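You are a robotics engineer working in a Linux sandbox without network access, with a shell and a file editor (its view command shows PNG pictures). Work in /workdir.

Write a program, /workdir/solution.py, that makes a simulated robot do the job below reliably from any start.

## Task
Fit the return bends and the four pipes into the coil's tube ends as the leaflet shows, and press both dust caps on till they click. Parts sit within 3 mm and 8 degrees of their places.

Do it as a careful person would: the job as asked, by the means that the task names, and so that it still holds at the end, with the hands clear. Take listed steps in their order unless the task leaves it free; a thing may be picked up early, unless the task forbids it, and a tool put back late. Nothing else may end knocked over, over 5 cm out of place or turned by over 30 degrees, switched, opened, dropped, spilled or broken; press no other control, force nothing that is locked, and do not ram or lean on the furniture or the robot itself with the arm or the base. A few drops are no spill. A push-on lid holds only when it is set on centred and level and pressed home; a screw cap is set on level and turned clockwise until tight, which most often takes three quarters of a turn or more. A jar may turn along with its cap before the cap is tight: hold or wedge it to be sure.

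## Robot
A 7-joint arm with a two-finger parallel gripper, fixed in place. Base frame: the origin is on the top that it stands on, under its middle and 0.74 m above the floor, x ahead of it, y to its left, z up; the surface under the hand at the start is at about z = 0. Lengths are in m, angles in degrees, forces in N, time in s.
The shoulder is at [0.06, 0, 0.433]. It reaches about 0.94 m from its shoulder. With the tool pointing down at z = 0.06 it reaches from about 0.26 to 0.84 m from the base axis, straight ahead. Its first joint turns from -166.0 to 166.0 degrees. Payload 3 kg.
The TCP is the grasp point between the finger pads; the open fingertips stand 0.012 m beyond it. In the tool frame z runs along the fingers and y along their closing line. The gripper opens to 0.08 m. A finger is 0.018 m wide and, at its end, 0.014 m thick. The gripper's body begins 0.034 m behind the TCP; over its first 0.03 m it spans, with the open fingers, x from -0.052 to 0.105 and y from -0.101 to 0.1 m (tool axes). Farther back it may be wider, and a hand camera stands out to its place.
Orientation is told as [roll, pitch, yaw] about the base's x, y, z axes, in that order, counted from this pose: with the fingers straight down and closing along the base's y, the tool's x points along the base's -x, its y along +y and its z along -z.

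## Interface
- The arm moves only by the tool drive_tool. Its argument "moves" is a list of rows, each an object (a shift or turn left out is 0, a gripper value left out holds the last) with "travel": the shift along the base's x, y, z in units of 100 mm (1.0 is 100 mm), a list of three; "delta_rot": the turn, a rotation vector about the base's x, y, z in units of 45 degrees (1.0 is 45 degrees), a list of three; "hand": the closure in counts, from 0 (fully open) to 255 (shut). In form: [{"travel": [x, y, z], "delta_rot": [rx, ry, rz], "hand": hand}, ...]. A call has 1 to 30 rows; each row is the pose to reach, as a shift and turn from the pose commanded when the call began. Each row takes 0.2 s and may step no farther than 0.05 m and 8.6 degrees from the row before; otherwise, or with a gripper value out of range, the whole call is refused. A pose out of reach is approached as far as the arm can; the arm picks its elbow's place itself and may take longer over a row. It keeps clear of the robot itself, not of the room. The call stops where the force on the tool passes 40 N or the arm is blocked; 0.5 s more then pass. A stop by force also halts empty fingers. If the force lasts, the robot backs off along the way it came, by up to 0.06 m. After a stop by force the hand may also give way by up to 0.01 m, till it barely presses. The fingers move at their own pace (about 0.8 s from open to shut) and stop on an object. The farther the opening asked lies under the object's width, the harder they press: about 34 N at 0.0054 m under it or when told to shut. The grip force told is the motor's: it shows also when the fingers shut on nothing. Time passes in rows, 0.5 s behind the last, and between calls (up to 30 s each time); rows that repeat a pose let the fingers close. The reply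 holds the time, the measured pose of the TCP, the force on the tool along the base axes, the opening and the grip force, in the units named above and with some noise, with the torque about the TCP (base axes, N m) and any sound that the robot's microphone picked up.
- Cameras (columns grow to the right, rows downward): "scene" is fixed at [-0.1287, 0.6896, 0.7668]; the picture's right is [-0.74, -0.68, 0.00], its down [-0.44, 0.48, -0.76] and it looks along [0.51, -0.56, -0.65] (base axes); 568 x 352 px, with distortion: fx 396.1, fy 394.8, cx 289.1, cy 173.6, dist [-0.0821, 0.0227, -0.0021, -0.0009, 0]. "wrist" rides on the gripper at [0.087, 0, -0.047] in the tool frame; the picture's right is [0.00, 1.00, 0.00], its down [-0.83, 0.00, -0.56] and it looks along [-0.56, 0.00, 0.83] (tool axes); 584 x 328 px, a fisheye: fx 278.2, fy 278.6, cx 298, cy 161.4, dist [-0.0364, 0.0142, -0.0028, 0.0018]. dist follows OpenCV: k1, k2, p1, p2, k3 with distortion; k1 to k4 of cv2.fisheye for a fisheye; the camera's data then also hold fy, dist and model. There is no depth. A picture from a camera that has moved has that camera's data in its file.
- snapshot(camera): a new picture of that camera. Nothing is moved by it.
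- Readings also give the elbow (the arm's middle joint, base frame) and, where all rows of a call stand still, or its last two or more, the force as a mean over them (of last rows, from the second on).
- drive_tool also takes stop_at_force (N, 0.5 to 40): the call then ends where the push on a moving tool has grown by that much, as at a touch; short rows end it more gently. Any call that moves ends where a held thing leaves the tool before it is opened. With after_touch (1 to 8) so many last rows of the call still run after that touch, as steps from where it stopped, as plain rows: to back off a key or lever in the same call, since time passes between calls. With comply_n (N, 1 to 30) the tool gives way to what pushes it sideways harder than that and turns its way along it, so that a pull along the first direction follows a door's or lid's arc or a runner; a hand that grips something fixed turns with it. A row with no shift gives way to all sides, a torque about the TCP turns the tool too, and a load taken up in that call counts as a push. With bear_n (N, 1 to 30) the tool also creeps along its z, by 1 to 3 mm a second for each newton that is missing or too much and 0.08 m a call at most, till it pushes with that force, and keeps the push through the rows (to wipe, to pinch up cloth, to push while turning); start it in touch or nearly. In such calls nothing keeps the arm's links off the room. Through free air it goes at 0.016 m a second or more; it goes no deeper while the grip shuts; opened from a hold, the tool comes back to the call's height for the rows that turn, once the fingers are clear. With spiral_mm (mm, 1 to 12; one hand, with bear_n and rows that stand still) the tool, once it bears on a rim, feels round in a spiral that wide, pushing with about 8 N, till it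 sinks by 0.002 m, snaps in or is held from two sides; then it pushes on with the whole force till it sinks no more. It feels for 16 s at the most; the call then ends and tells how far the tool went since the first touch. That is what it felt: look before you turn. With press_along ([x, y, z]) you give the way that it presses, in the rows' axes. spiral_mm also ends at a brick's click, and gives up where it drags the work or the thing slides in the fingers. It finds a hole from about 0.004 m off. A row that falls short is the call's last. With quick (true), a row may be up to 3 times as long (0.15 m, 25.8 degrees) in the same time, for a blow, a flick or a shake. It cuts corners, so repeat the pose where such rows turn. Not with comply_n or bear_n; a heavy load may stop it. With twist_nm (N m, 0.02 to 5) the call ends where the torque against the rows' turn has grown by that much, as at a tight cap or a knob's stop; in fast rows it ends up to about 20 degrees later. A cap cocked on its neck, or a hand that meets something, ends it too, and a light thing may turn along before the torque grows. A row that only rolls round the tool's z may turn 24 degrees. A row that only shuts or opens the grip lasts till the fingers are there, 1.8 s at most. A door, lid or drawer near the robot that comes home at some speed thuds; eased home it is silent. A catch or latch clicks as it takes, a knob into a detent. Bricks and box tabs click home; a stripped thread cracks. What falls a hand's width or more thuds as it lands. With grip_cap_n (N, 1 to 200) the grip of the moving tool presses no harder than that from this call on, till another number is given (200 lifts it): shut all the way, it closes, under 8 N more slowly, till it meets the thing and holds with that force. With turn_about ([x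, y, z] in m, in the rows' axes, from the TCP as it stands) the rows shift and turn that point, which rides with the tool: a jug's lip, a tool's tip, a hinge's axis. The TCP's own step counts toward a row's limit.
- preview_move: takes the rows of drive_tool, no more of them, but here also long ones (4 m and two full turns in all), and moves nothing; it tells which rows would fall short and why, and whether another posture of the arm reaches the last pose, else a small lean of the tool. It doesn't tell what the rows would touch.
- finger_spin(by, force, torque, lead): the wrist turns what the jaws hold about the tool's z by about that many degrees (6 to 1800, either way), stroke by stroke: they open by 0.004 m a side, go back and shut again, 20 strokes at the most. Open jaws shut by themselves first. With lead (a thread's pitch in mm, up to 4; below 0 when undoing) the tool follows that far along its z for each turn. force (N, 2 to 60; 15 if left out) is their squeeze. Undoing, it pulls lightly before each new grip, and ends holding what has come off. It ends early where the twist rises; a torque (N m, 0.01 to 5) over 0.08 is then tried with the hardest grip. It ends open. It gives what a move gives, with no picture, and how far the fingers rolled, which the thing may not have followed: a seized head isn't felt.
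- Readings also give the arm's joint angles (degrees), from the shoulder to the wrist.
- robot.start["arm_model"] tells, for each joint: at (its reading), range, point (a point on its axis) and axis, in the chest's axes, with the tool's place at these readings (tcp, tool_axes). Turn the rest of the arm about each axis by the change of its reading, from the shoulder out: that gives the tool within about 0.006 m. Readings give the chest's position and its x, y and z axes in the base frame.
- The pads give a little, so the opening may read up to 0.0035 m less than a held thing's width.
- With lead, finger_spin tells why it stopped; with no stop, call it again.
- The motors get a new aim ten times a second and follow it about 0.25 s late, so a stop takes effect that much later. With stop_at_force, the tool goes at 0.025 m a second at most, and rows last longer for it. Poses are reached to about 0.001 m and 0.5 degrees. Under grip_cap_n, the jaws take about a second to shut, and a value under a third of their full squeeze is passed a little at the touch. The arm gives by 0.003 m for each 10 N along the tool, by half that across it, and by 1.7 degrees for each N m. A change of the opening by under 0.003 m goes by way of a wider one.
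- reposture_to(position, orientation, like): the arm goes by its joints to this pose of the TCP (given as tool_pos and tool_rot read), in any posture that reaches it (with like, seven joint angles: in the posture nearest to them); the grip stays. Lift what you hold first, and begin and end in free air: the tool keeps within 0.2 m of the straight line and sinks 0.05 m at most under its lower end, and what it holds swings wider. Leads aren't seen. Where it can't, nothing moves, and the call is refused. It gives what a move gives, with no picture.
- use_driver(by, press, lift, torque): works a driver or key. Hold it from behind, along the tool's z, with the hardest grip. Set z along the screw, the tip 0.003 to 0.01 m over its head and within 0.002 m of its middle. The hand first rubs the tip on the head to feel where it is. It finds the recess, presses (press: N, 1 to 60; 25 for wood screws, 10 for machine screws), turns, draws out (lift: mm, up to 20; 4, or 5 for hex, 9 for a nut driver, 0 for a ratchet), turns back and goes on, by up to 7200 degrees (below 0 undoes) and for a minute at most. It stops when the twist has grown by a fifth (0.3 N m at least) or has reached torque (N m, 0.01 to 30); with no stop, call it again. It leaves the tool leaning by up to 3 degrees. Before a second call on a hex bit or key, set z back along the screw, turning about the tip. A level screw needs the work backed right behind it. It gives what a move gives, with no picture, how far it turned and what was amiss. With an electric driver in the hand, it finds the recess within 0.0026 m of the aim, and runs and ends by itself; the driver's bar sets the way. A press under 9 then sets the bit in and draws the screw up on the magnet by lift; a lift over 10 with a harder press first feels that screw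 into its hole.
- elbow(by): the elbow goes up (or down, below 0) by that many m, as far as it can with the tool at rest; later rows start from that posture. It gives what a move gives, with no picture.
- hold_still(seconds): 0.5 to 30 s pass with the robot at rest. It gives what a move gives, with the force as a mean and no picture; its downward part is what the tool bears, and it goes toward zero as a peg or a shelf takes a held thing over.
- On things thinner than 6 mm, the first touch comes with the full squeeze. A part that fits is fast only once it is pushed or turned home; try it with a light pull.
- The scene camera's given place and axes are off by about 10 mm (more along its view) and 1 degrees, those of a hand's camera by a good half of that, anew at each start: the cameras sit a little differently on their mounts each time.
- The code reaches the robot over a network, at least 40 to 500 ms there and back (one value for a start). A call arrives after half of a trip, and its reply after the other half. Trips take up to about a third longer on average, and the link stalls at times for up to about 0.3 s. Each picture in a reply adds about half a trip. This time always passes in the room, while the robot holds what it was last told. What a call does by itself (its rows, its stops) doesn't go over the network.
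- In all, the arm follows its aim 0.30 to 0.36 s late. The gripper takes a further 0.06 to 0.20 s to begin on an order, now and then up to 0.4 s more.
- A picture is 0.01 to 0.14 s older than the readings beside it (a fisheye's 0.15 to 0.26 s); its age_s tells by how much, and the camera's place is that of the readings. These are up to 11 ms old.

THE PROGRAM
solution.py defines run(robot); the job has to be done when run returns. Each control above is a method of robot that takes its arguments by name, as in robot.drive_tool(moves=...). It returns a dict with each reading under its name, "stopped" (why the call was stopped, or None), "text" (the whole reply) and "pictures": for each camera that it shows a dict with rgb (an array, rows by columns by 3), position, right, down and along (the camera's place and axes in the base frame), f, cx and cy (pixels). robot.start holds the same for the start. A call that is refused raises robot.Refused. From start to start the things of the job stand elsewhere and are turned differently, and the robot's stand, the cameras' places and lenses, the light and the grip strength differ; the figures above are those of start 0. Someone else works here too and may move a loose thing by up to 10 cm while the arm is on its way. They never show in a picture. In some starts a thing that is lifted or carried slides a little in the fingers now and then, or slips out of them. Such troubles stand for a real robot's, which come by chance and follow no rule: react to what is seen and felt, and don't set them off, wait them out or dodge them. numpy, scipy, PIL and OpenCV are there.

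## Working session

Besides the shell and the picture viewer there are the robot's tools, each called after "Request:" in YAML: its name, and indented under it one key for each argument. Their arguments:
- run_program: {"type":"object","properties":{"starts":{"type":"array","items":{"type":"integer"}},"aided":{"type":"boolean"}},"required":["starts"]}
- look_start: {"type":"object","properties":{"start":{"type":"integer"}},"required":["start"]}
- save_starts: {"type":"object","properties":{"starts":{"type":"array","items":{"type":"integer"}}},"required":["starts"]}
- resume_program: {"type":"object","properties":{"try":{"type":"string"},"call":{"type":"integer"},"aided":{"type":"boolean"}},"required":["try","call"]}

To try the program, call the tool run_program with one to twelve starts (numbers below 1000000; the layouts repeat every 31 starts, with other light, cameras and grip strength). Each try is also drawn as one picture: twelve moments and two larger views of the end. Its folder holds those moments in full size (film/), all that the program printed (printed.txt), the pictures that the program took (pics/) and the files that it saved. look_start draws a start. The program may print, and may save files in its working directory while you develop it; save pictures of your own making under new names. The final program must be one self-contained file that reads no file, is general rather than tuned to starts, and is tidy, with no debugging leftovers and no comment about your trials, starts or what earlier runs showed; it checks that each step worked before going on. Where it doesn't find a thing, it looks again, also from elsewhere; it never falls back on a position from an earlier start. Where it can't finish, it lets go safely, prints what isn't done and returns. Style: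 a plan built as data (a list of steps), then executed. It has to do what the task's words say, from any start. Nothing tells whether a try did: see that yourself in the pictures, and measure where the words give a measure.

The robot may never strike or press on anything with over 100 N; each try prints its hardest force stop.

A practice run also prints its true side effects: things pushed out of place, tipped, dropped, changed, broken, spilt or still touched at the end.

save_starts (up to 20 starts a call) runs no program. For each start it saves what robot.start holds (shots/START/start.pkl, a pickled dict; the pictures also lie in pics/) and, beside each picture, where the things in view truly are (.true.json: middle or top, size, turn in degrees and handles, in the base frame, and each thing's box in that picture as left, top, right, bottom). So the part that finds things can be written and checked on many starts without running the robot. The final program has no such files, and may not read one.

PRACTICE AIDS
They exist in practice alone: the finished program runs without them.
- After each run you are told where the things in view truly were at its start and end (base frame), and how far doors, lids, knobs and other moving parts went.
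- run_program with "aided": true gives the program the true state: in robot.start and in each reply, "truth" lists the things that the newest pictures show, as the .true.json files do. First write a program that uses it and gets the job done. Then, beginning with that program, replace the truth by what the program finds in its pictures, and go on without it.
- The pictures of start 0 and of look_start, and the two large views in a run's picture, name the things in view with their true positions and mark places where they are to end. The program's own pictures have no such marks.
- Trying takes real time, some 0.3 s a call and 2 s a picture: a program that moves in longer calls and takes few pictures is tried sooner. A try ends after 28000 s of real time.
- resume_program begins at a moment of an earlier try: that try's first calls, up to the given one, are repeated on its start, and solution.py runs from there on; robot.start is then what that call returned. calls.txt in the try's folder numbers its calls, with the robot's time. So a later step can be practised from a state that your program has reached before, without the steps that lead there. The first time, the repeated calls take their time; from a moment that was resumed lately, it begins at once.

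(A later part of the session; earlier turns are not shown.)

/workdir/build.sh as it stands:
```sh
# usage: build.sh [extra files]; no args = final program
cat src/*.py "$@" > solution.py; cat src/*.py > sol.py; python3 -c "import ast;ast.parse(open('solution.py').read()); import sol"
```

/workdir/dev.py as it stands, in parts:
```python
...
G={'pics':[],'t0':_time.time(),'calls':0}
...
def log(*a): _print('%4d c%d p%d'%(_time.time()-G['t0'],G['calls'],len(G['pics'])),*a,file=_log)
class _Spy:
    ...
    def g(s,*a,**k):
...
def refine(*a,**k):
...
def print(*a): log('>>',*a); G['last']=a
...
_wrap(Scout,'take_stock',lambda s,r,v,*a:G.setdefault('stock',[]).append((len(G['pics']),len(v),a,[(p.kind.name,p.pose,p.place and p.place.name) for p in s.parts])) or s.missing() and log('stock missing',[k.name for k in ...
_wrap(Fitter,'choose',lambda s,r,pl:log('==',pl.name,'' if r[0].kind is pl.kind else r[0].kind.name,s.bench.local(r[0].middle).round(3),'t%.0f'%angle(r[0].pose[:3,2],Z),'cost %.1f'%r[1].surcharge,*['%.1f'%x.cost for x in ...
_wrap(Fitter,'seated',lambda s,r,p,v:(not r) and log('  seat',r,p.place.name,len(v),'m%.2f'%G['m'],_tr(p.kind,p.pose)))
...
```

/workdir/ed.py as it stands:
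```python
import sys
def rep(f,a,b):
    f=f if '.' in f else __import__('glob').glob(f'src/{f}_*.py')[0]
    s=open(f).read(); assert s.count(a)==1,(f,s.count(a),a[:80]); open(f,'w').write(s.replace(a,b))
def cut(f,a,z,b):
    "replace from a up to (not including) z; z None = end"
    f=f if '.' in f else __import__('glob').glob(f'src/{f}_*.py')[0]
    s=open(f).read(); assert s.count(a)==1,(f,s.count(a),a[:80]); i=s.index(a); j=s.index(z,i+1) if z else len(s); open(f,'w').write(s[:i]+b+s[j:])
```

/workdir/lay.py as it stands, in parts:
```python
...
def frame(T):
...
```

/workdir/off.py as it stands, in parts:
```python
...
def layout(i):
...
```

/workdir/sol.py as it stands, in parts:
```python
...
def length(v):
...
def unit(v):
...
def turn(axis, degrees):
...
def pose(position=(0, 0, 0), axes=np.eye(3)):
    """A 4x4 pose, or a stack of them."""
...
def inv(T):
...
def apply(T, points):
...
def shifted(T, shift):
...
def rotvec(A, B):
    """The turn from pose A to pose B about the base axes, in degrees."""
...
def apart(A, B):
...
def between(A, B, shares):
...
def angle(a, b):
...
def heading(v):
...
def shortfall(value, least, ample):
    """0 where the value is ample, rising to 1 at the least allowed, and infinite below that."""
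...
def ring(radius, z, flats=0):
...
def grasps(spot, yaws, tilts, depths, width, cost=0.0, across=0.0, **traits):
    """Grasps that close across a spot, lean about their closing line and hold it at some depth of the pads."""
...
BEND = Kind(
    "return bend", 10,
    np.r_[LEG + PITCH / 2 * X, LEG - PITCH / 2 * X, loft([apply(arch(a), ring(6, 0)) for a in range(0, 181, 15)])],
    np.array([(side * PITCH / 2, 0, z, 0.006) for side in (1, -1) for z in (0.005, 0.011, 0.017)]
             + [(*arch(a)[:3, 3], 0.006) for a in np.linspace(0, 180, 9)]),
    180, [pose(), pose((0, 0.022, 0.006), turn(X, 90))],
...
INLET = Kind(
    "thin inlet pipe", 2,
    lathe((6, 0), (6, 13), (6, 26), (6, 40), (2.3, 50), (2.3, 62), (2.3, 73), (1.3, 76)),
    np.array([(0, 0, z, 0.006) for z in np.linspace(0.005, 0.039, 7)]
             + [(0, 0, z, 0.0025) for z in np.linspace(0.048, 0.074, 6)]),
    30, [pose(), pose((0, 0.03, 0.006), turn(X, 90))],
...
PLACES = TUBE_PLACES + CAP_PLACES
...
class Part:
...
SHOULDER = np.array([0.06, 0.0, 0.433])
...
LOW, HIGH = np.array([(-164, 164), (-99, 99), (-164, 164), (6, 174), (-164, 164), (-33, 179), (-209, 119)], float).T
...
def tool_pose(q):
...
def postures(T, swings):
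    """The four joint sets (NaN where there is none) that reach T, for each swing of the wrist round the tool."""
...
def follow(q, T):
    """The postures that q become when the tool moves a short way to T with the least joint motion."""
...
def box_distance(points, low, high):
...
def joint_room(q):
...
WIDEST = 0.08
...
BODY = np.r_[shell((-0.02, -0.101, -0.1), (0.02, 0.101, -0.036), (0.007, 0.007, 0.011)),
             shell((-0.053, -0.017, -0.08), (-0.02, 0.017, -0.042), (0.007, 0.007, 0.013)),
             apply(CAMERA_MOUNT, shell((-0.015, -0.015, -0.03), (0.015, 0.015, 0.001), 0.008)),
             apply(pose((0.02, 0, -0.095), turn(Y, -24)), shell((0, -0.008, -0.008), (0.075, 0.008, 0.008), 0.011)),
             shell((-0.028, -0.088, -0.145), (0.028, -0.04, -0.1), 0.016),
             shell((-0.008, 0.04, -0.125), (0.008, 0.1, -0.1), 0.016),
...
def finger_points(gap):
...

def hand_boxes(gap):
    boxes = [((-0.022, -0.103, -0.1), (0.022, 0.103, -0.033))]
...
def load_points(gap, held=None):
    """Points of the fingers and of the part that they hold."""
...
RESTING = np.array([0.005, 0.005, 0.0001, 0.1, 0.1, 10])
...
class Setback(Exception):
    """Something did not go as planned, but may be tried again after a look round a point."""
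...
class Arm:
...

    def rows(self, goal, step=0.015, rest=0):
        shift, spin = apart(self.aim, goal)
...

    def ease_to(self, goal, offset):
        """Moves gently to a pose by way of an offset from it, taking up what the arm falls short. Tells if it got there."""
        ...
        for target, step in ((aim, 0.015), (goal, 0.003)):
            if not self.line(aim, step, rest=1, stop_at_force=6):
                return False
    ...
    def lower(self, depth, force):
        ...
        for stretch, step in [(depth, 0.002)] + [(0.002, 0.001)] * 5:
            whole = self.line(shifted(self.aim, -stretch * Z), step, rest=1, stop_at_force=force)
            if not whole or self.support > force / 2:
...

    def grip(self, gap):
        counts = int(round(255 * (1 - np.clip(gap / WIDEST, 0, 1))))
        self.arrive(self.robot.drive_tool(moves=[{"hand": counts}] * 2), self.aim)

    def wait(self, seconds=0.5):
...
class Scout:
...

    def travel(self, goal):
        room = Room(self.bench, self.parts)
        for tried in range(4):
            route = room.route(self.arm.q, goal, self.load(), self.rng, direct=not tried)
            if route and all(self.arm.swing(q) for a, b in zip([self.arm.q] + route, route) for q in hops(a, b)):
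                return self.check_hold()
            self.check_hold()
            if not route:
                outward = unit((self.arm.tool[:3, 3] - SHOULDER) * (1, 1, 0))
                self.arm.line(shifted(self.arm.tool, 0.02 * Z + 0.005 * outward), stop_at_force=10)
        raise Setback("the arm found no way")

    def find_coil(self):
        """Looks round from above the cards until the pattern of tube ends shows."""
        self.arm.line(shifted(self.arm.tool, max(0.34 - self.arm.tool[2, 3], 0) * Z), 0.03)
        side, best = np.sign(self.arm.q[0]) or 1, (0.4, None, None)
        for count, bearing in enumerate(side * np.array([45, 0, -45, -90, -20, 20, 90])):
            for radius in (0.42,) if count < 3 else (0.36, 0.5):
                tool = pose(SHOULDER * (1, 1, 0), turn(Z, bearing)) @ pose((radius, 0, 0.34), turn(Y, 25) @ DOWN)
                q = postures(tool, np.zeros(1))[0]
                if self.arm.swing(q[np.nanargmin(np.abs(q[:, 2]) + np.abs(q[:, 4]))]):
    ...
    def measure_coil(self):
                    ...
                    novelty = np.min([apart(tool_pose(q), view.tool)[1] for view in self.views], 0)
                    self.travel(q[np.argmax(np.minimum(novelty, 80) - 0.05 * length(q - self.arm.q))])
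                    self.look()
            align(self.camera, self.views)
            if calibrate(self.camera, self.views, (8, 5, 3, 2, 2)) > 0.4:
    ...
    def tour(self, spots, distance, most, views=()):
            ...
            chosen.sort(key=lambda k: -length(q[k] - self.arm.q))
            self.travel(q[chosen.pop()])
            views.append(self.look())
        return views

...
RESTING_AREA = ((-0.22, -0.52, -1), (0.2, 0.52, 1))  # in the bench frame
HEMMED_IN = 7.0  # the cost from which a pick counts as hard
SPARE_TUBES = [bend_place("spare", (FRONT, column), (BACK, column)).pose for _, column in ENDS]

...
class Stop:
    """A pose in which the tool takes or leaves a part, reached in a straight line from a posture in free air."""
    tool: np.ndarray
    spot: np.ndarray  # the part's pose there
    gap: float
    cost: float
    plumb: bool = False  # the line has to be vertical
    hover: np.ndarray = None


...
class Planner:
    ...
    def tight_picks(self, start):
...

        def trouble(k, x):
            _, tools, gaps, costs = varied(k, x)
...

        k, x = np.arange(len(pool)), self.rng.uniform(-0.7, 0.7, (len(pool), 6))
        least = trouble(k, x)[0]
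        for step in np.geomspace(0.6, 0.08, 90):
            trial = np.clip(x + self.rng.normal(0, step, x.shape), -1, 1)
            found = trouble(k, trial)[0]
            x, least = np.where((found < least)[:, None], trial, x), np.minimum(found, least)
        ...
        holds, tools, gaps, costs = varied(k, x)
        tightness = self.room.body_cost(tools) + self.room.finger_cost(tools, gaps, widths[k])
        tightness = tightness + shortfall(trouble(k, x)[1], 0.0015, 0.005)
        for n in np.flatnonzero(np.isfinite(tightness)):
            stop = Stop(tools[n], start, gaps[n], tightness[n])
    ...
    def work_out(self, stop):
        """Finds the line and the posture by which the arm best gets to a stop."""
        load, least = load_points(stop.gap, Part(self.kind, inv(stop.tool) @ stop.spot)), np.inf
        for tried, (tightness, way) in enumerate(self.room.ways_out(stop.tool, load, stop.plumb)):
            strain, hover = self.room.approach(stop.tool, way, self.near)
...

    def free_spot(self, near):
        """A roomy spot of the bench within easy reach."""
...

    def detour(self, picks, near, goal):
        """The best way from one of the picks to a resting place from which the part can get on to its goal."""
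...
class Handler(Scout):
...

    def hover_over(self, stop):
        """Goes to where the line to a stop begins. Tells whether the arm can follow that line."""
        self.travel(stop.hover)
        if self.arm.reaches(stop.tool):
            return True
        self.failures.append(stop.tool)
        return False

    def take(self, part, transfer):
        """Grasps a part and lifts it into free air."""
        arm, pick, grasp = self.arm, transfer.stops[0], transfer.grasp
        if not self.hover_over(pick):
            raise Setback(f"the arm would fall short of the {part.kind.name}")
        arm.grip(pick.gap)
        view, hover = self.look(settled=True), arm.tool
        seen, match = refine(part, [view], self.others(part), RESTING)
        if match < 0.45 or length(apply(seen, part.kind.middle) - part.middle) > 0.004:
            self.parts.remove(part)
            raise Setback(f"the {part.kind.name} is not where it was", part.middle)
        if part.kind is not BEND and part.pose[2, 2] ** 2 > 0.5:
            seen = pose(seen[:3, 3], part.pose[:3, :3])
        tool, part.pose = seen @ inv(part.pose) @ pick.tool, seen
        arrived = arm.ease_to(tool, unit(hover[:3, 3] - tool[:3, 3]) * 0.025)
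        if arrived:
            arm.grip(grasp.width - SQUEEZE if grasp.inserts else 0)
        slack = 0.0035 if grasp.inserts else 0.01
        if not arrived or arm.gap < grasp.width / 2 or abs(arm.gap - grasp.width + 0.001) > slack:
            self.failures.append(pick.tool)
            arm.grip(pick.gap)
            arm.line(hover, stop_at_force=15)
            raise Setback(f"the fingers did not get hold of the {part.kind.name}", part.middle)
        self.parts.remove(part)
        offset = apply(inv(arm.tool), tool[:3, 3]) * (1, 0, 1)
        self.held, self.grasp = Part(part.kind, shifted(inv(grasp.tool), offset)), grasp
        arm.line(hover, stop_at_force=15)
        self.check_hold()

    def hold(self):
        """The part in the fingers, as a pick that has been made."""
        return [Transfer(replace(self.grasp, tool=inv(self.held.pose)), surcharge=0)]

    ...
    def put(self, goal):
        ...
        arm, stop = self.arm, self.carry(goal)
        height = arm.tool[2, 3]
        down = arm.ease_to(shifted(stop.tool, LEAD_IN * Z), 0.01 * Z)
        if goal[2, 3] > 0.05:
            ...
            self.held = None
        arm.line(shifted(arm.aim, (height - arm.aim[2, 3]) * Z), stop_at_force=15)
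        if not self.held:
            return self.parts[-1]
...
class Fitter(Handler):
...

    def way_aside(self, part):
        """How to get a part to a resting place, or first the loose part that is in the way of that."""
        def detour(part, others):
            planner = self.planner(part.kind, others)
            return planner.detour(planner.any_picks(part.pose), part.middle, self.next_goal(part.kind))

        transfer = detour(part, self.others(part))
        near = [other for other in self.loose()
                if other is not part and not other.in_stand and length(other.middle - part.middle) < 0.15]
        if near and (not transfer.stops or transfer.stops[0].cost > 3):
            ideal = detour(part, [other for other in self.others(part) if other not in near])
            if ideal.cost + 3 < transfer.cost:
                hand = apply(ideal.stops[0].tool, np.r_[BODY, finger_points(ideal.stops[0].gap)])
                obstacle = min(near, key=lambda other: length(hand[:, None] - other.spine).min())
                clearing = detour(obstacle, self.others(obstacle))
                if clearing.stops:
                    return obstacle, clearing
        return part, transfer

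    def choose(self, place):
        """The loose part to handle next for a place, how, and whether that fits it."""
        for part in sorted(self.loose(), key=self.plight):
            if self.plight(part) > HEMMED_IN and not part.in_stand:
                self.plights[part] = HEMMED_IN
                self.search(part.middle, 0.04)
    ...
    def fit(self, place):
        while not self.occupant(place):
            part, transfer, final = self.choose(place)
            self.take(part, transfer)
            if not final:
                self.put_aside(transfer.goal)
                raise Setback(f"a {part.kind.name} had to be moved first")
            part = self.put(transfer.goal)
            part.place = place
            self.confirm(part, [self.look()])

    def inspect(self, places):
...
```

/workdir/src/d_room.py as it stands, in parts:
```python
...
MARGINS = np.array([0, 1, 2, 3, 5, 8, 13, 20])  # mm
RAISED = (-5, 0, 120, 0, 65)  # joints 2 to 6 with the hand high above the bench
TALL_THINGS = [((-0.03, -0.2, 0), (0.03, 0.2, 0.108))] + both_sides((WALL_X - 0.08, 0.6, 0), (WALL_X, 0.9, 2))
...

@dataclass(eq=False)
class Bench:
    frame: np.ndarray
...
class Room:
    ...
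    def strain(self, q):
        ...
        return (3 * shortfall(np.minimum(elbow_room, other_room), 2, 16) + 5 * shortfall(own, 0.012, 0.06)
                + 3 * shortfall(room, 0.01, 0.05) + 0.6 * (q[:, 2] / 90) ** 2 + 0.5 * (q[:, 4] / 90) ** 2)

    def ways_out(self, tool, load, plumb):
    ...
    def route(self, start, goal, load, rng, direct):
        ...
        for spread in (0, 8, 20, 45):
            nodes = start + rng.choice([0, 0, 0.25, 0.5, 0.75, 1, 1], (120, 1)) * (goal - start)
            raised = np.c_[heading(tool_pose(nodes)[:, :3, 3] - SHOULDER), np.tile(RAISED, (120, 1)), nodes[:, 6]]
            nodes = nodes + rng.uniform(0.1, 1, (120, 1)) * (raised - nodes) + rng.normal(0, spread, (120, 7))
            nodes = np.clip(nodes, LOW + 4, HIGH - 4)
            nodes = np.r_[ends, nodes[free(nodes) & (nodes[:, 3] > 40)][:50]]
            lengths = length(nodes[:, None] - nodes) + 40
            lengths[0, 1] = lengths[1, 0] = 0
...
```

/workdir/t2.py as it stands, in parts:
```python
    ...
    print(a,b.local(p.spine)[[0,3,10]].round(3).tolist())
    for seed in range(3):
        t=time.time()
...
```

```bash
cd /workdir; cat > e2.py <<'E'
from ed import *
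rep('c','''def hand_boxes(gap):''','''def bite(balls, radii):
    """The gap at which the pads meet balls that are given in the tool frame, and the slope of the worse contact."""
    slope = box_distance(balls[..., ::2], (-0.009, -0.036), (0.009, 0.012)) / radii
    bulge = np.where(slope < 1, radii * np.abs(1 - slope ** 2) ** 0.5, -1)
    ends = np.array([bulge + balls[..., 1], bulge - balls[..., 1]])
    return np.maximum(ends.max(-1).sum(0), 0), np.where(ends == ends.max(-1, keepdims=True), slope, 0).max((0, -1))


def hand_boxes(gap):''')
cut('h','        def trouble(k, x):','        k, x = np.arange','''        def contact(k, tools, gaps):
            """The play between the open fingers and the part, and how poorly the pads will bite."""
            balls, radii = apply(inv(tools) @ start, self.kind.balls[:, :3]), self.kind.balls[:, 3]
            span, slope = bite(balls, radii)
            balls[..., 1] = np.abs(balls[..., 1]) - gaps[:, None] / 2
            play = (box_distance(balls, (-0.009, 0, -0.04), (0.009, 0.014, 0.012)) - radii).min(1)
            return play, np.maximum(2 * slope, (widths[k] - span) / 0.005)

        def trouble(k, x):
            _, tools, gaps, costs = varied(k, x)
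            play, poor = contact(k, tools, gaps)
            crowding = (self.room.crowding(apply(tools, BODY), (0, 3, 3, 5, 8))
                        + self.room.crowding(apply(tools, finger_points(gaps)), (0, 1, 1, 2, 3))
                        + self.room.crowding(apply(tools, finger_points(widths[k])), (0, 0, 1)))
            return costs + crowding + 10 * np.clip(1 - play / 0.0035, 0, 9) ** 2 + 6 * np.minimum(poor, 2) ** 3

''')
rep('h','least = trouble(k, x)[0]','least = trouble(k, x)')
rep('h','found = trouble(k, trial)[0]','found = trouble(k, trial)')
rep('h','''        tightness = self.room.body_cost(tools) + self.room.finger_cost(tools, gaps, widths[k])
        tightness = tightness + shortfall(trouble(k, x)[1], 0.0015, 0.005)
''','''        play, poor = contact(k, tools, gaps)
        tightness = (self.room.body_cost(tools) + self.room.finger_cost(tools, gaps, widths[k])
                     + shortfall(play, 0.0015, 0.005) + 3 * shortfall(-poor, -1.1, -0.4))
''')
cut('h','    def free_spot(','    def detour(','''    def cramp(self, spots):
        """How hemmed in and how awkward to reach each of the spots on the bench is."""
        around = spots[:, None] + np.concatenate([ring(mm, 0) for mm in (0, 10, 20, 30, 40, 55, 70, 90, 110, 130)])
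        rise = np.clip(self.room.height(around) - 0.002, 0, 0.03)
        crowding = (rise / (length(around - spots[:, None]) + 0.005) ** 2).mean(1)
        return 3 * crowding + 20 * (length((spots - SHOULDER)[:, :2]) - 0.48) ** 2

    def free_spot(self, near):
        spots = self.room.bench.bare[::23]
        spots = spots[box_distance(self.room.bench.local(spots), *RESTING_AREA) == 0]
        return spots[np.argmin(self.cramp(spots) + 0.5 * length(spots - near))]

    def drag(self, start):
        """The best way to draw a part into the open under the shut fingertips."""
        spine, shares = apply(start, self.kind.balls[:, :3]), np.linspace(0, 1, 12)
        tops = spine + np.outer(self.kind.balls[:, 3], Z)
        play = min(self.room.clearance(spine[None])[0][0], 0.003)
        pulls = turn(Z, np.arange(0, 360, 7.5)) @ (DRAG * X)
        pulls = [pull for pull in pulls[np.argsort(self.cramp(spine.mean(0) + pulls))[:30]]
                 if self.room.clearance(spine + np.outer(shares, pull)[:, None])[0].min() >= play]
        tools = np.array([shifted(touch.tool, top) for top in tops for touch in TOUCHES])
        inside = box_distance(apply(inv(tools), spine), (-0.009, -0.014, -0.04), (0.009, 0.014, 0.012))
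        tools = tools[(inside - self.kind.balls[:, 3]).min(1) > -0.0012]
        shut = np.zeros(len(tools))
        costs = self.room.body_cost(tools) + self.room.finger_cost(tools, shut, shut) + angle(tools[:, :3, 2], -Z) / 30
        for pull in pulls:
            lag = length(tools[:, :3, 3] - spine.mean(0) - pull / 2) / 0.01
            for n in np.argsort(costs + lag)[:min(np.isfinite(costs).sum(), 12)]:
                stop = self.stops.setdefault(n, Stop(tools[n], shifted(start, Z), 0.0, costs[n]))
                if self.cheapest([Transfer(stops=(stop,), surcharge=0)]).stops:
                    end = shifted(stop.tool, pull)
                    path = np.r_[between(stop.tool, end, shares), between(end, tool_pose(stop.hover)[0], shares)]
                    if self.room.hand_gap(path, finger_points(0.0)).min() >= 0.001:
                        return Transfer(None, (stop,), DRAG_COST, end)
        return Transfer()

''')
rep('h','''SPARE_TUBES =''','''DRAG, DRAG_COST = 0.04, 25.0
TOUCHES = grasps((0, 0, 0), range(0, 360, 20), range(-50, 51, 25), [0.012], 0.0, across=0.009)
SPARE_TUBES =''')
E
python3 e2.py; sh build.sh dev.py; cat >> t2.py <<'E'
    t=time.time(); r=pl.drag(p.pose)
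    if r.stops:
        s=r.stops[0]; T=inv(b.frame)@s.tool; print('drag %.1f'%s.cost,T[:3,3].round(3),T[:3,2].round(2),T[:3,1].round(2),(b.local(r.goal[:3,3])-T[:3,3]).round(3),'%.1fs'%(time.time()-t))
        pickle.dump((s.tool,s.hover,r.goal),open('drag_%s.pkl'%a[3:5],'wb'))
    else: print('no drag',time.time()-t)
E
sed -i 's/range(3)/range(2)/' t2.py; python3 t2.py 25_39,33,b 25_39,54,b 25_43,73,b 25_43,80,b & python3 hard.py 0; wait;  python3 hard.py 1
```

```text
4 60 pick 7.7 [-4. -0. 11.] cost 16.2 s14.9 [1.1, 0.2] w44 -> [-0.2   0.22  0.01] t89 3s 10s
7 64 pick 4.6 [-11.   0.   2.] cost 5.6 s5.0 [0.4, 0.2] w44 -> [-0.18  0.16  0.  ] t0 3s 7s
9 19 pick 7.3 [ 8. -0. 14.] cost 8.9 s5.3 [3.5, 0.2] w12 -> [-0.19 -0.21  0.  ] t0 3s 7s
11 8 pick 6.8 [ 0.  0. -0.] cost 15.4 s11.1 [4.1, 0.2] w52 -> [-0.17  0.09  0.01] t89 0s 6s
14 1 pick 19.1 [ -2.  -0. -14.] cost 20.1 s12.0 [7.9, 0.2] w40 -> [-0.19  0.26  0.  ] t0 6s 12s
17 17 pick 9.3 [-5.  0. 20.] cost 10.9 s5.1 [5.6, 0.2] w12 -> [-0.2   0.17  0.  ] t0 3s 7s
26 23 pick 8.8 [-11.   0.  -7.] cost 9.3 s4.8 [4.4, 0.2] w21 -> [-0.22  0.13  0.  ] t0 4s 4s
1111 282
25_39,33,b [[0.005, 0.056, 0.061], [0.006, 0.024, 0.061], [0.039, 0.041, 0.062]]
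4 10.6 2.9 w 0.053 gap 0.079 [ 4. 11. 20.] [0.023 0.042 0.072] [-0.64 -0.33 -0.69] [-0.69  0.64  0.34] 3.7s
4 10.6 3.1 w 0.053 gap 0.080 [ 5. 11. 21.] [0.024 0.043 0.072] [-0.66 -0.41 -0.63] [-0.69  0.65  0.31] 3.5s
drag 0.7 [0.039 0.041 0.08 ] [ 0.  0. -1.] [-0.34  0.94  0.  ] [ 0.04 -0.    0.  ] 0.1s
25_39,54,b [[0.0, 0.056, 0.062], [0.001, 0.025, 0.062], [0.033, 0.041, 0.062]]
0 none 14.8s
0 none 13.9s
drag 0.9 [0.045 0.035 0.075] [-0.42  0.   -0.91] [0. 1. 0.] [ 0.04  -0.005  0.   ] 0.1s
25_43,73,b [[0.076, 0.397, 0.024], [0.083, 0.423, 0.008], [0.048, 0.417, 0.013]]
75 7.1 2.3 w 0.044 gap 0.069 [-8.  8. 22.] [0.065 0.424 0.017] [-0.    0.12 -0.99] [-1.    0.01  0.  ] 3.6s
135 7.3 3.3 w 0.044 gap 0.059 [-7.  9. 22.] [0.065 0.424 0.019] [ 0.08  0.05 -1.  ] [-0.99  0.1  -0.07] 7.6s
no drag 0.5371496677398682
25_43,80,b [[0.077, 0.388, 0.025], [0.097, 0.406, 0.008], [0.063, 0.418, 0.012]]
137 none 12.7s
137 none 12.9s
no drag 0.42414188385009766
5 36 pick 10.3 [-18.  -0. -21.] cost 11.2 s6.3 [4.8, 0.1] w12 -> [ 0.11 -0.51  0.  ] t0 5s 8s
9 33 pick 11.9 [-1. -0. -4.] cost 21.5 s16.7 [4.6, 0.2] w52 -> [-0.21 -0.21  0.01] t89 5s 11s
10 18 pick 9.0 [-0. -0. -2.] cost 9.4 s3.8 [5.4, 0.2] w21 -> [-0.13  0.39  0.  ] t0 3s 4s
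13 36 pick 7.6 [ 5.  0. -2.] cost 9.2 s3.6 [5.5, 0.1] w44 -> [-0.19 -0.21  0.  ] t0 4s 8s
15 8 pick 10.6 [24.  0. 42.] cost 12.4 s7.5 [4.6, 0.3] w12 -> [0.11 0.51 0.  ] t0 3s 7s
22 60 pick 3.7 [ 0. -0.  7.] cost 4.6 s4.0 [0.4, 0.1] w44 -> [-0.18  0.07  0.  ] t0 3s 6s
```

```bash
cd /workdir; cat > e3.py <<'E'
from ed import *
cut('h','    def drag(','    def detour(','''    def touches(self, start):
        """Stops at which the shut fingertips bear on the top of a part."""
        spine, radii = apply(start, self.kind.balls[:, :3]), self.kind.balls[:, 3]
        tools = np.array([shifted(touch.tool, top) for top in spine + np.outer(radii, Z) for touch in TOUCHES])
        play = box_distance(apply(inv(tools), spine), (-0.009, -0.014, -0.04), (0.009, 0.014, 0.012)) - radii
        reached = [joint_room(postures(tools, np.full(len(tools), swing))) > 5 for swing in (-60, 0, 60, 180)]
        tools = tools[(play.min(1) > -0.0012) & np.any(reached, (0, 2))]
        shut = np.zeros(len(tools))
        costs = self.room.body_cost(tools) + self.room.finger_cost(tools, shut, shut) + angle(tools[:, :3, 2], -Z) / 30
        return [Stop(tool, None, 0.0, cost) for tool, cost in zip(tools, costs) if np.isfinite(cost)]

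    def drag(self, start):
        """The best way to draw a part into the open under the fingertips. Its goal is a pose of the tool."""
        spine, shares, stops = apply(start, self.kind.balls[:, :3]), np.linspace(0, 1, 12), self.touches(start)
        middle, play = spine.mean(0), min(self.room.clearance(spine[None])[0][0], 0.003)
        pulls = turn(Z, np.arange(0, 360, 7.5)) @ (DRAG * X)
        for pull in pulls[np.argsort(self.cramp(middle + pulls))[:30]]:
            if self.room.clearance(spine + np.outer(shares, pull)[:, None])[0].min() < play:
                continue
            options = [Transfer(None, (stop,), 100 * length(stop.tool[:3, 3] - middle - pull / 2), shifted(stop.tool, pull))
                       for stop in stops]
            for _ in range(4):
                best = self.cheapest(options)
                for stop in best.stops:
                    path = [between(best.goal, end, shares) for end in (stop.tool, tool_pose(stop.hover)[0])]
                    if self.room.hand_gap(np.concatenate(path), finger_points(0.0)).min() >= 0.001:
                        return replace(best, surcharge=DRAG_COST)
                    options.remove(best)
        return Transfer()

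''')
rep('h','''    spot: np.ndarray  # the part's pose there''','''    spot: np.ndarray  # the pose there of the part that it holds, if any''')
rep('h','''    plumb: bool = False  # the line has to be vertical
    hover: np.ndarray = None
''','''    plumb: bool = False  # the last stretch has to be vertical
    hover: np.ndarray = None

    @property
    def lead(self):
        """From where, counted from the tool's pose, the last stretch begins."""
        return LEAD * (Z if self.plumb else unit(tool_pose(self.hover)[0, :3, 3] - self.tool[:3, 3]))
''')
rep('h','''reached in a straight line from a posture in free air''','''reached in straight lines from a posture in free air''')
rep('h','''        load, least = load_points(stop.gap, Part(self.kind, inv(stop.tool) @ stop.spot)), np.inf
''','''        held = None if stop.spot is None else Part(self.kind, inv(stop.tool) @ stop.spot)
        load, least = load_points(stop.gap, held), np.inf
''')
# arm
cut('f','    def rows(','    def ease_to(','''    def rows(self, poses):
        return [{"travel": (10 * (T[:3, 3] - self.aim[:3, 3])).tolist(),
                 "delta_rot": (rotvec(self.aim, T) / 45).tolist()} for T in poses]

    def path(self, goals, step=0.015):
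        poses = [self.aim]
        for goal in goals:
            shift, spin = apart(poses[-1], goal)
            count = min(int(max(shift / step, spin / 6)) + 1, 29 // len(goals))
            poses += list(between(poses[-1], goal, np.arange(1, count + 1) / count))
        return poses[1:]

    def reaches(self, *goals):
        return "would fall short" not in self.robot.preview_move(moves=self.rows(self.path(goals)))

    def line(self, *goals, step=0.015, rest=0, **options):
        """Goes in straight lines through the goals. Tells whether it got to the last."""
        moves = self.rows(self.path(goals, step) + rest * [goals[-1]])
        return self.arrive(self.robot.drive_tool(moves=moves, **options), goals[-1])

''')
rep('f','self.line(aim, step, rest=1','self.line(aim, step=step, rest=1')
rep('f','-stretch * Z), step, rest=1','-stretch * Z), step=step, rest=1')
rep('g','0) * Z), 0.03)','0) * Z), step=0.03)')
# travel
cut('g','    def travel(','    def find_coil(','''    def travel(self, goal):
        """Goes through free air to a posture. Tells whether there was a way."""
        room = Room(self.bench, self.parts)
        for tried in range(4):
            route = room.route(self.arm.q, goal, self.load(), self.rng, direct=not tried)
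            there = route and all(self.arm.swing(q) for a, b in zip([self.arm.q] + route, route) for q in hops(a, b))
            self.check_hold()
            if there:
                return True
            if not route:
                outward = unit((self.arm.tool[:3, 3] - SHOULDER) * (1, 1, 0))
                self.arm.line(shifted(self.arm.tool, 0.02 * Z + 0.01 * outward), stop_at_force=10)
        return False

    def look_from(self, q):
        if not self.travel(q):
            raise Setback("the arm found no way")
        return self.look()

''')
rep('g','''                    self.travel(q[np.argmax(np.minimum(novelty, 80) - 0.05 * length(q - self.arm.q))])
                    self.look()
''','''                    self.look_from(q[np.argmax(np.minimum(novelty, 80) - 0.05 * length(q - self.arm.q))])
''')
rep('g','''            self.travel(q[chosen.pop()])
            views.append(self.look())
''','''            views.append(self.look_from(q[chosen.pop()]))
''')
rep('d','''            nodes = nodes + rng.uniform(0.1, 1, (120, 1)) * (raised - nodes) + rng.normal(0, spread, (120, 7))
''','''            shares = rng.uniform(0.1, 1, (120, 1)) * np.c_[np.ones((120, 4)), np.tile(rng.choice([0, 1, 1], (120, 1)), 3)]
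            nodes = nodes + shares * (raised - nodes) + rng.normal(0, spread, (120, 7))
''')
# job
cut('i','    def hover_over(','    def hold(','''    def hover_over(self, stop):
        """Goes to where the way to a stop begins. Tells whether the arm can follow that way."""
        if self.travel(stop.hover) and self.arm.reaches(shifted(stop.tool, stop.lead), stop.tool):
            return True
        self.failures.append(stop.tool)
        return False

    def close_in(self, part, stop):
        """Goes over a part and has a last look at it. Gives the move by which the stop has to be corrected."""
        if not self.hover_over(stop):
            raise Setback(f"the arm would fall short of the {part.kind.name}")
        self.arm.grip(stop.gap)
        seen, match = refine(part, [self.look(settled=True)], self.others(part), RESTING)
        if match < 0.45 or length(apply(seen, part.kind.middle) - part.middle) > 0.004:
            self.parts.remove(part)
            raise Setback(f"the {part.kind.name} is not where it was", part.middle)
        if part.kind is not BEND and part.pose[2, 2] ** 2 > 0.5:
            seen = pose(seen[:3, 3], part.pose[:3, :3])
        correction, part.pose = seen @ inv(part.pose), seen
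        return correction

    def take(self, part, transfer):
        """Grasps a part and lifts it into free air."""
        arm, pick, grasp = self.arm, transfer.stops[0], transfer.grasp
        tool = self.close_in(part, pick) @ pick.tool
        way_out = shifted(tool, pick.lead), arm.tool
        arrived = arm.ease_to(tool, pick.lead)
        entry = arm.aim
        if arrived:
            arm.grip(grasp.width - SQUEEZE if grasp.inserts else 0)
        slack = 0.0035 if grasp.inserts else 0.01
        if not arrived or arm.gap < grasp.width / 2 or abs(arm.gap - grasp.width + 0.001) > slack:
            self.failures.append(pick.tool)
            arm.grip(pick.gap, entry)
            arm.line(*way_out[not arrived:], stop_at_force=15)
            raise Setback(f"the fingers did not get hold of the {part.kind.name}", part.middle)
        self.parts.remove(part)
        offset = apply(inv(arm.tool), tool[:3, 3]) * (1, 0, 1)
        self.held, self.grasp = Part(part.kind, shifted(inv(grasp.tool), offset)), grasp
        arm.line(*way_out, stop_at_force=15)
        self.check_hold()

    def drag(self, part, transfer):
        """Draws a part along under the shut fingertips and sees where that has left it."""
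        arm, touch = self.arm, transfer.stops[0]
        correction = self.close_in(part, replace(touch, gap=0.06))
        hover = arm.tool
        arm.grip(0)
        if arm.ease_to(shifted(correction @ touch.tool, 0.003 * Z), touch.lead):
            arm.lower(0.003, 6)
            arm.line(transfer.goal @ inv(touch.tool) @ arm.aim, step=0.005, stop_at_force=12)
        arm.line(hover, stop_at_force=15)
        self.failures.append(touch.tool)
        self.parts.remove(part)
        self.search(transfer.goal[:3, 3], 0.07)

''')
rep('i','''        height = arm.tool[2, 3]
        down = arm.ease_to(shifted(stop.tool, LEAD_IN * Z), 0.01 * Z)''','''        hover = arm.tool
        down = arm.ease_to(shifted(stop.tool, LEAD_IN * Z), (LEAD - LEAD_IN) * Z)''')
rep('i','''        arm.line(shifted(arm.aim, (height - arm.aim[2, 3]) * Z), stop_at_force=15)
''','''        arm.line(shifted(arm.aim, max(stop.tool[2, 3] + LEAD - arm.aim[2, 3], 0) * Z), hover, stop_at_force=15)
''')
rep('f','''    def grip(self, gap):
        counts = int(round(255 * (1 - np.clip(gap / WIDEST, 0, 1))))
        self.arrive(self.robot.drive_tool(moves=[{"hand": counts}] * 2), self.aim)
''','''    def grip(self, gap, at=None):
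        at, counts = self.aim if at is None else at, int(round(255 * (1 - np.clip(gap / WIDEST, 0, 1))))
        move = {} if at is self.aim else self.rows([at])[0]
        self.arrive(self.robot.drive_tool(moves=[{**move, "hand": counts}] * 2), at)
''')
cut('i','    def way_aside(','    def choose(','''    def way_aside(self, part):
        """How to get a part to a resting place or into the open, or first the loose part that is in the way of that."""
        def detour(part, absent=()):
            planner = self.planner(part.kind, [other for other in self.others(part) if other not in absent])
            picks = planner.any_picks(part.pose)
            transfer = planner.detour(picks, part.middle, self.next_goal(part.kind))
            doubtful = not transfer.stops or planner.cheapest(picks).cost > (DOUBTFUL if part.pose[2, 2] < 0.9 else 30)
            drag = planner.drag(part.pose) if doubtful and not part.in_stand else Transfer()
            return drag if drag.stops and (drag.stops[0].cost < 12 or not transfer.stops) else transfer

        transfer = detour(part)
        near = [other for other in self.loose() if other is not part and length(other.middle - part.middle) < 0.15
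                and not (other.in_stand and transfer.cost < 35)]
        if near and (not transfer.grasp or transfer.stops[0].cost > 3):
            ideal = detour(part, near)
            if ideal.cost + 3 < transfer.cost:
                hand = apply(ideal.stops[0].tool, np.r_[BODY, finger_points(ideal.stops[0].gap)])
                obstacle = min(near, key=lambda other: length(hand[:, None] - other.spine).min())
                clearing = detour(obstacle)
                if clearing.stops:
                    return obstacle, clearing
        return part, transfer

''')
rep('i','''            part, transfer, final = self.choose(place)
            self.take(part, transfer)
            if not final:
                self.put_aside(transfer.goal)
                raise Setback(f"a {part.kind.name} had to be moved first")
''','''            part, transfer, final = self.choose(place)
            if not transfer.grasp:
                self.drag(part, transfer)
                raise Setback(f"a {part.kind.name} had to be drawn into the open")
            self.take(part, transfer)
            if not final:
                self.put_aside(transfer.goal)
                raise Setback(f"a {part.kind.name} had to be moved first")
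''')
rep('h','''HEMMED_IN = 7.0  # the cost from which a pick counts as hard''','''HEMMED_IN, DOUBTFUL = 7.0, 13.0  # the costs from which a pick counts as hard, and as likely to fail''')
rep('dev.py',"""'w%.0f'%(r[1].grasp.width*1e3),(r[1].grasp.tool[:3,3]*1e3).round(),'tilt%.0f'%angle(r[1].grasp.tool[:3,2],-Z),'' if r[2] else 'DETOUR %s t%.0f'%(s.bench.local(r[1].goal[:3,3]).round(2),angle(r[1].stops[1].spot[:3,2],Z))))""","""*(['DETOUR DRAG',s.bench.local(r[1].goal[:3,3]).round(3)] if not r[1].grasp else ['w%.0f'%(r[1].grasp.width*1e3),(r[1].grasp.tool[:3,3]*1e3).round(),'tilt%.0f'%angle(r[1].grasp.tool[:3,2],-Z),'' if r[2] else 'DETOUR %s t%.0f'%(s.bench.local(r[1].goal[:3,3]).round(2),angle(r[1].stops[1].spot[:3,2],Z))])))""")
E
python3 e3.py; sh build.sh dev.py; python3 t2.py 25_39,33,b 25_39,54,b 25_43,73,b 25_43,80,b | grep drag
cat > t1.py <<'E'
# every place of every layout: best put cost and hover posture, route from a neutral posture
from off import *
near=np.array([0,0,0,130,0,50,0.])
for i in range(int(sys.argv[1]),31,2):
    b,parts=layout(i); out=[]
    for k,P in enumerate(PLACES):
        if length(((b.frame@P.pose)[:3,3]-SHOULDER)[:2])>.3: continue
        O=[Part(p.kind,b.frame@p.pose) for p in PLACES[:k]]
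        pl=Planner(b,P.kind,O,near,[],np.random.default_rng(0))
        r=pl.transfer([Transfer(g,surcharge=g.cost) for g in P.kind.grasps],b.frame@P.pose)
        if not r.stops: out.append('%d NONE'%k); continue
        h=r.stops[0].hover
        if r.cost>5 or abs(h[4])>90:
            t=time.time(); R=pl.room.route(np.array([30,0,0,130,0,50,0.]),h,load_points(.02,Part(P.kind,inv(r.grasp.tool))),np.random.default_rng(0),True)
            out.append('%d:%.1f %s route %s %.0fs'%(k,r.cost,h.round().astype(int).tolist(),R and len(R),time.time()-t))
    if out: print(i,*out,flush=True)
E
python3 t1.py 0 > o1.txt & python3 t1.py 1; wait; cat o1.txt
```

```text
drag 0.7 [0.039 0.041 0.08 ] [ 0.  0. -1.] [-0.34  0.94  0.  ] [ 0.04 -0.    0.  ] 0.1s
drag 0.9 [0.045 0.035 0.075] [-0.42  0.   -0.91] [0. 1. 0.] [ 0.04  -0.005  0.   ] 0.1s
drag 3.6 [0.037 0.411 0.032] [ 0.4  -0.14 -0.91] [-0.34 -0.94  0.  ] [-0.035  0.02   0.   ] 0.1s
drag 4.4 [0.047 0.413 0.032] [ 0.4  -0.14 -0.91] [-0.34 -0.94  0.  ] [-0.02   0.035  0.   ] 0.1s
1 12:3.3 [-59, 4, 23, 165, -138, 6, -34] route None 2s
3 7:5.5 [88, 25, -77, 167, 74, 26, 74] route 2 1s 12:3.1 [5, 12, -8, 161, 128, -17, -27] route 2 0s
5 7:6.1 [62, 1, -17, 169, 93, 11, 43] route 1 0s 12:3.1 [49, 10, -4, 167, 119, -16, -13] route 2 0s
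7 6:2.2 [24, 3, 4, 169, -101, 5, -50] route 1 0s 12:3.8 [69, 15, -5, 155, 148, -21, -25] route 2 0s
9 13:2.8 [-42, 14, 38, 158, 143, -14, 91] route 2 2s
13 13:2.8 [-42, 14, 38, 158, 143, -14, 91] route 2 2s
15 13:2.8 [-42, 14, 38, 158, 143, -14, 91] route 2 2s
17 6:2.2 [24, 3, 4, 169, -101, 5, -50] route 1 0s 12:3.8 [69, 15, -5, 155, 148, -21, -25] route 2 0s
19 7:5.5 [88, 25, -77, 167, 74, 26, 74] route 2 1s 12:3.1 [5, 12, -8, 161, 128, -17, -27] route 2 0s
21 13:2.8 [-42, 14, 38, 158, 143, -14, 91] route 2 2s
23 13:2.8 [14, 15, 37, 156, 144, -15, -79] route None 2s
25 7:5.5 [88, 25, -77, 167, 74, 26, 74] route 2 1s 12:3.1 [5, 12, -8, 161, 128, -17, -27] route 2 0s
29 13:2.8 [-42, 14, 38, 158, 143, -14, 91] route 2 2s
0 3:2.7 [21, 17, -36, 153, -142, -16, 39] route 2 0s 6:2.2 [-34, 15, 29, 158, 139, -11, -145] route 2 1s 7:6.4 [31, 13, -42, 158, -145, -15, 45] route 2 0s 8:3.7 [-12, 6, 23, 166, -111, 4, -60] route 1 0s 12:3.2 [-5, 3, -11, 167, 133, 7, 31] route 2 1s
4 7:5.5 [131, 17, -72, 166, 62, 18, -90] route 2 0s 12:3.3 [54, 14, -4, 157, 136, -19, -27] route 2 0s
8 3:2.7 [21, 17, -36, 153, -142, -16, 39] route 1 0s 6:2.2 [-34, 15, 29, 158, 139, -11, -145] route 2 1s 7:6.4 [31, 13, -42, 158, -145, -15, 45] route 2 0s 8:3.7 [-12, 6, 23, 166, -111, 4, -60] route 1 0s 12:3.2 [-5, 3, -11, 167, 133, 7, 31] route 2 1s
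10 3:2.7 [21, 17, -36, 153, -142, -16, 39] route 1 0s 6:2.2 [-34, 15, 29, 158, 139, -11, -145] route 2 1s 7:6.4 [31, 13, -42, 158, -145, -15, 45] route 2 0s 8:3.7 [-12, 6, 23, 166, -111, 4, -60] route 1 0s 12:3.2 [-5, 3, -11, 167, 133, 7, 31] route 2 1s
14 6:2.3 [47, 11, -35, 162, -147, -11, -21] route 2 1s 7:6.8 [6, 16, 50, 157, 135, -18, 8] route 2 0s 12:5.5 [-5, 7, 27, 166, 156, -8, 45] route None 2s
16 7:6.3 [3, 16, -46, 155, -139, -18, 53] route 2 0s 12:3.4 [9, 5, -44, 163, 129, -14, -60] route 1 0s
20 13:2.5 [109, 6, -36, 156, 142, -10, 80] route 1 0s
28 12:3.3 [-59, 4, 23, 165, -138, 6, -34] route None 2s
30 7:5.5 [131, 17, -72, 166, 62, 18, -90] route 2 0s 12:3.3 [54, 14, -4, 157, 136, -19, -27] route 2 0s
```

```bash
cd /workdir; cat > t3.py <<'E'
from off import *
for i,h in((1,[-59, 4, 23, 165, -138, 6, -34]),(14,[-5, 7, 27, 166, 156, -8, 45]),(23,[14, 15, 37, 156, 144, -15, -79])):
    b,parts=layout(i); O=[Part(p.kind,b.frame@p.pose) for p in PLACES[:12]]; R=Room(b,O); h=np.array(h,float)
    load=load_points(.012,Part(INLET,inv(INLET.grasps[1].tool)))
    def gaps(q): return np.c_[(*R.arm_gaps(q), R.hand_gap(shifted(tool_pose(q), -0.01 * Z), load))]
    raised=np.r_[heading(tool_pose(h)[0,:3,3]-SHOULDER),RAISED,h[6]]
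    for w in (1,0):
        q=h+np.linspace(0,1,7)[:,None]*(raised-h)*np.r_[1,1,1,1,w,w,w]
        print(i,w); print(np.c_[gaps(q),tool_pose(q)[:,:3,3]].round(3).T)
E
python3 t3.py
```

```text
1 1
[[ 0.054  0.081  0.088  0.094  0.099  0.103  0.107]
 [ 0.197  0.215  0.234  0.222  0.172  0.136  0.118]
 [ 0.005  0.02   0.02   0.02   0.02   0.02   0.02 ]
 [ 0.295  0.383  0.441  0.471  0.488  0.508  0.538]
 [-0.107 -0.184 -0.251 -0.293 -0.302 -0.275 -0.218]
 [ 0.164  0.2    0.256  0.314  0.365  0.409  0.46 ]]
1 0
[[ 0.054  0.073  0.073  0.073  0.073  0.073  0.073]
 [ 0.197  0.219  0.253  0.239  0.216  0.202  0.198]
 [ 0.005  0.02   0.02   0.02   0.02   0.02   0.02 ]
 [ 0.295  0.363  0.429  0.492  0.549  0.597  0.635]
 [-0.107 -0.148 -0.179 -0.202 -0.215 -0.218 -0.214]
 [ 0.164  0.195  0.24   0.298  0.367  0.446  0.532]]
14 1
[[ 0.058  0.072  0.081  0.09   0.097  0.103  0.107]
 [ 0.187  0.149  0.142  0.119  0.071  0.038  0.027]
 [ 0.013  0.02   0.003  0.    -0.001 -0.001  0.002]
 [ 0.231  0.374  0.482  0.541  0.562  0.567  0.576]
 [ 0.034  0.065  0.117  0.166  0.188  0.167  0.102]
 [ 0.161  0.179  0.234  0.302  0.361  0.408  0.46 ]]
14 0
[[ 0.058  0.061  0.061  0.061  0.061  0.061  0.061]
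 [ 0.187  0.161  0.145  0.129  0.104  0.088  0.083]
 [ 0.013  0.02   0.02   0.02   0.008  0.02  -0.001]
 [ 0.231  0.312  0.391  0.464  0.53   0.584  0.626]
 [ 0.034  0.051  0.064  0.072  0.075  0.072  0.064]
 [ 0.161  0.182  0.217  0.267  0.331  0.406  0.49 ]]
23 1
[[0.055 0.067 0.078 0.087 0.095 0.102 0.107]
 [0.192 0.196 0.159 0.141 0.125 0.095 0.087]
 [0.02  0.02  0.02  0.02  0.02  0.013 0.02 ]
 [0.24  0.346 0.409 0.43  0.429 0.434 0.46 ]
 [0.154 0.242 0.33  0.394 0.418 0.398 0.341]
 [0.16  0.182 0.238 0.305 0.363 0.41  0.46 ]]
23 0
[[0.055 0.055 0.055 0.055 0.055 0.055 0.055]
 [0.192 0.215 0.185 0.163 0.15  0.148 0.157]
 [0.02  0.02  0.02  0.02  0.02  0.02  0.02 ]
 [0.24  0.3   0.358 0.412 0.46  0.5   0.532]
 [0.154 0.188 0.221 0.25  0.273 0.289 0.296]
 [0.16  0.185 0.223 0.274 0.337 0.41  0.491]]
```

```bash
cd /workdir; cat > e1.py <<'E'
from ed import *
rep('d','''RAISED = (-5, 0, 120, 0, 65)  # joints''','''RAISED = [(-5, 0, 120, 0, 65), (-35, 0, 148, 0, 55)]  # joints''')
rep('d','np.tile(RAISED, (120, 1))','rng.choice(RAISED, 120)')
rep('d','0.5 * (q[:, 4] / 90) ** 2)','0.5 * (q[:, 4] / 90) ** 2 + (np.abs(q[:, 4]) > 100))')
rep('d','''                + 3 * shortfall(room, 0.01, 0.05) + 0.6 * (q[:, 2] / 90) ** 2 + 0.5''','''                + 3 * shortfall(room, 0.01, 0.05) + 0.6 * (q[:, 2] / 90) ** 2
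                + 0.5''')
E
python3 e1.py; sh build.sh dev.py; python3 t1.py 0 > o1.txt & python3 t1.py 1 >o2.txt; wait; cat o1.txt o2.txt | awk '{k=$0; sub(/^[0-9]+ /,"",k); gsub(/[0-9]s/,"",k); if(!s[k]++)print}'
cat > t3.py <<'E'
from off import *
import re
for f in sorted(glob.glob('runs/0[12]*/log.txt')):
    L=[l for l in open(f) if '!route' in l][:40:4]
    if not L: continue
    i=int(re.search(r'start(\d+)',f)[1])%31; b,parts=layout(i); R=Room(b,[Part(p.kind,b.frame@p.pose) for p in PLACES[:10]]); out=[]
    for l in L:
        m=re.findall(r'\[[^\]]*\]',l)
        try: a,c=[np.array(eval(x)) for x in m[:2]]
        except Exception: continue
        r=R.route(a,c,load_points(.04),np.random.default_rng(0),True); out.append(r and len(r))
    print(f[5:16],out,end='; ',flush=True)
E
python3 t3.py
```

```text
0 7:7.4 [31, 13, -42, 158, -145, -15, -135] route 2 0s 12:4.2 [-5, 3, -11, 167, 133, 7, 31] route 2 1s
4 7:5.5 [131, 17, -72, 166, 62, 18, -90] route 2 0s 12:4.3 [54, 14, -4, 157, 136, -19, -27] route 2 0s
14 6:3.2 [20, 11, 20, 165, 144, -6, 75] route 3 0s 7:7.8 [82, 18, -49, 156, -132, -18, -102] route 2 0s 12:6.5 [-5, 7, 27, 166, 156, -8, 45] route None 2s
16 7:7.3 [3, 16, -46, 155, -139, -18, 53] route 2 0s 12:4.4 [9, 5, -44, 163, 129, -14, -60] route 1 0s
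20 13:3.0 [-2, 7, 45, 165, -121, 10, -48] route 2 1s
3 7:5.5 [88, 25, -77, 167, 74, 26, 74] route 2 0s 12:4.1 [5, 12, -8, 161, 128, -17, -27] route 2 0s
5 7:6.5 [38, 0, -2, 169, -32, 23, -23] route 1 0s 12:4.1 [49, 10, -4, 167, 119, -16, -13] route 2 0s
7 12:4.8 [69, 15, -5, 155, 148, -21, -25] route 2 0s
9 13:3.8 [-42, 14, 38, 158, 143, -14, 91] route 3 1s
23 13:3.8 [117, 18, -83, 157, -149, -13, 22] route 2 0s
013_start0/ [3]; 014_start0/ [3]; 014_start16 [2, 2]; 014_start20 [1]; 014_start3/ [2]; 016_start17 [2]; 019_start42 [3]; 025_start39 [2]; 025_start45 [None, None, 3, 2, 2, 2, 2, 2, 2, 2]; 025_start63 [3]; 
```

```bash
cd /workdir; cat > t3.py <<'E'
from off import *
for i,h in ((14,[-5, 7, 27, 166, 156, -8, 45]),(14,[-2,27,39,165,119,-15,93])):
    b,parts=layout(i); O=[Part(p.kind,b.frame@p.pose) for p in PLACES[:12*(h[1]==7)]]; R=Room(b,O); h=np.array(h,float)
    load=load_points(.012,Part(INLET,inv(INLET.grasps[1].tool)))
    def gaps(q): return np.c_[(*R.arm_gaps(q), R.hand_gap(shifted(tool_pose(q), -0.01 * Z), load))]
    print(gaps(np.array([[30,0,0,130,0,50,0.]])))
    raised=np.r_[heading(tool_pose(h)[0,:3,3]-SHOULDER),RAISED[1],h[6]]
    for w in (1,0):
        q=h+np.linspace(0,1,9)[:,None]*(raised-h)*np.r_[1,1,1,1,w,w,w]
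        print(i,w); print(np.c_[gaps(q),tool_pose(q)[:,2,3]].round(3).T)
    print([ (lambda r:r and len(r))(R.route(np.array([30,-20,0,150,0,30,0.]),h,load,np.random.default_rng(s),True)) for s in range(4)])
E
python3 t3.py
```

```text
[[0.1013 0.0947 0.02  ]]
14 1
[[0.058 0.068 0.075 0.081 0.086 0.091 0.096 0.085 0.078]
 [0.187 0.175 0.177 0.191 0.197 0.189 0.179 0.183 0.199]
 [0.013 0.02  0.02  0.02  0.02  0.02  0.02  0.02  0.02 ]
 [0.161 0.179 0.217 0.267 0.32  0.368 0.409 0.444 0.481]]
14 0
[[0.058 0.061 0.061 0.061 0.061 0.061 0.061 0.061 0.061]
 [0.187 0.186 0.19  0.201 0.207 0.209 0.216 0.229 0.246]
 [0.013 0.008 0.02  0.02  0.02  0.02  0.02  0.02  0.02 ]
 [0.161 0.182 0.21  0.245 0.286 0.332 0.383 0.436 0.492]]
[None, None, None, None]
[[0.1013 0.0947 0.02  ]]
14 1
[[0.044 0.063 0.07  0.077 0.084 0.09  0.095 0.096 0.094]
 [0.136 0.172 0.181 0.19  0.187 0.181 0.18  0.193 0.217]
 [0.017 0.002 0.02  0.02  0.02  0.02  0.02  0.02  0.02 ]
 [0.115 0.12  0.15  0.197 0.254 0.313 0.371 0.427 0.481]]
14 0
[[0.044 0.055 0.055 0.055 0.055 0.055 0.055 0.055 0.055]
 [0.136 0.172 0.167 0.172 0.188 0.194 0.202 0.22  0.247]
 [0.017 0.005 0.02  0.02  0.02  0.02  0.02  0.02  0.02 ]
 [0.115 0.135 0.168 0.211 0.265 0.327 0.394 0.464 0.534]]
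[None, None, None, None]
```

```bash
cd /workdir; cat > e1.py <<'E'
from ed import *
cut('d','''            nodes = start + rng.choice(''','''            lengths = length(''','''            nodes = stepping_stones(start, goal, spread, rng)
            nodes = np.r_[ends, nodes[free(nodes) & (nodes[:, 3] > 40)][:60]]
''')
rep('d','''@dataclass(eq=False)
class Bench:''','''def stepping_stones(start, goal, spread, rng, count=120):
    """Random postures that may lie on a route: just above its ends, and higher up between them."""
    lifted = [follow(q[None], shifted(tool_pose(q)[0], lift * (Z + rng.normal(0, 0.4, 3))))[0][0]
              for q in (start, goal) for lift in np.linspace(0.03, 0.1, 6)]
    nodes = start + rng.choice([0, 0, 0.25, 0.5, 0.75, 1, 1], (count, 1)) * (goal - start)
    raised = np.c_[heading(tool_pose(nodes)[:, :3, 3] - SHOULDER), rng.choice(RAISED, count), nodes[:, 6]]
    shares = rng.uniform(0.1, 1, (count, 1)) * (np.arange(7) < rng.choice([4, 7, 7], (count, 1)))
    return np.clip(np.r_[lifted, nodes + shares * (raised - nodes) + rng.normal(0, spread, (count, 7))], LOW + 3, HIGH - 3)


@dataclass(eq=False)
class Bench:''')
E
python3 e1.py; sh build.sh dev.py; python3 t3.py | grep -v '^ \[\|^\[\['
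cat > dev_n.py <<'E'

_ch=Fitter.choose
def _choose(s,pl):
    G['n']=G.get('n',0)+1
    if not any(p.pose[2,2]<.9 and p.middle[2]>.009 for p in s.loose()) and G['n']>3: raise RuntimeError('enough')
    return _ch(s,pl)
Fitter.choose=_choose
E
sh build.sh dev.py dev_n.py; grep -n . runs/025_start43/calls.txt | sed -n '570,578p' | cut -c1-60
```

```text
14 1
14 0
[3, 2, None, 2]
14 1
14 0
[None, None, 3, None]
570:570 1036.4 s snapshot
571:571 1038.3 s reposture_to
572:572 1039.9 s reposture_to
573:573 1041.1 s hold_still
574:574 1041.2 s snapshot
575:575 1043.7 s reposture_to
576:576 1044.8 s hold_still
577:577 1045.0 s snapshot
578:578 1055.2 s reposture_to
```

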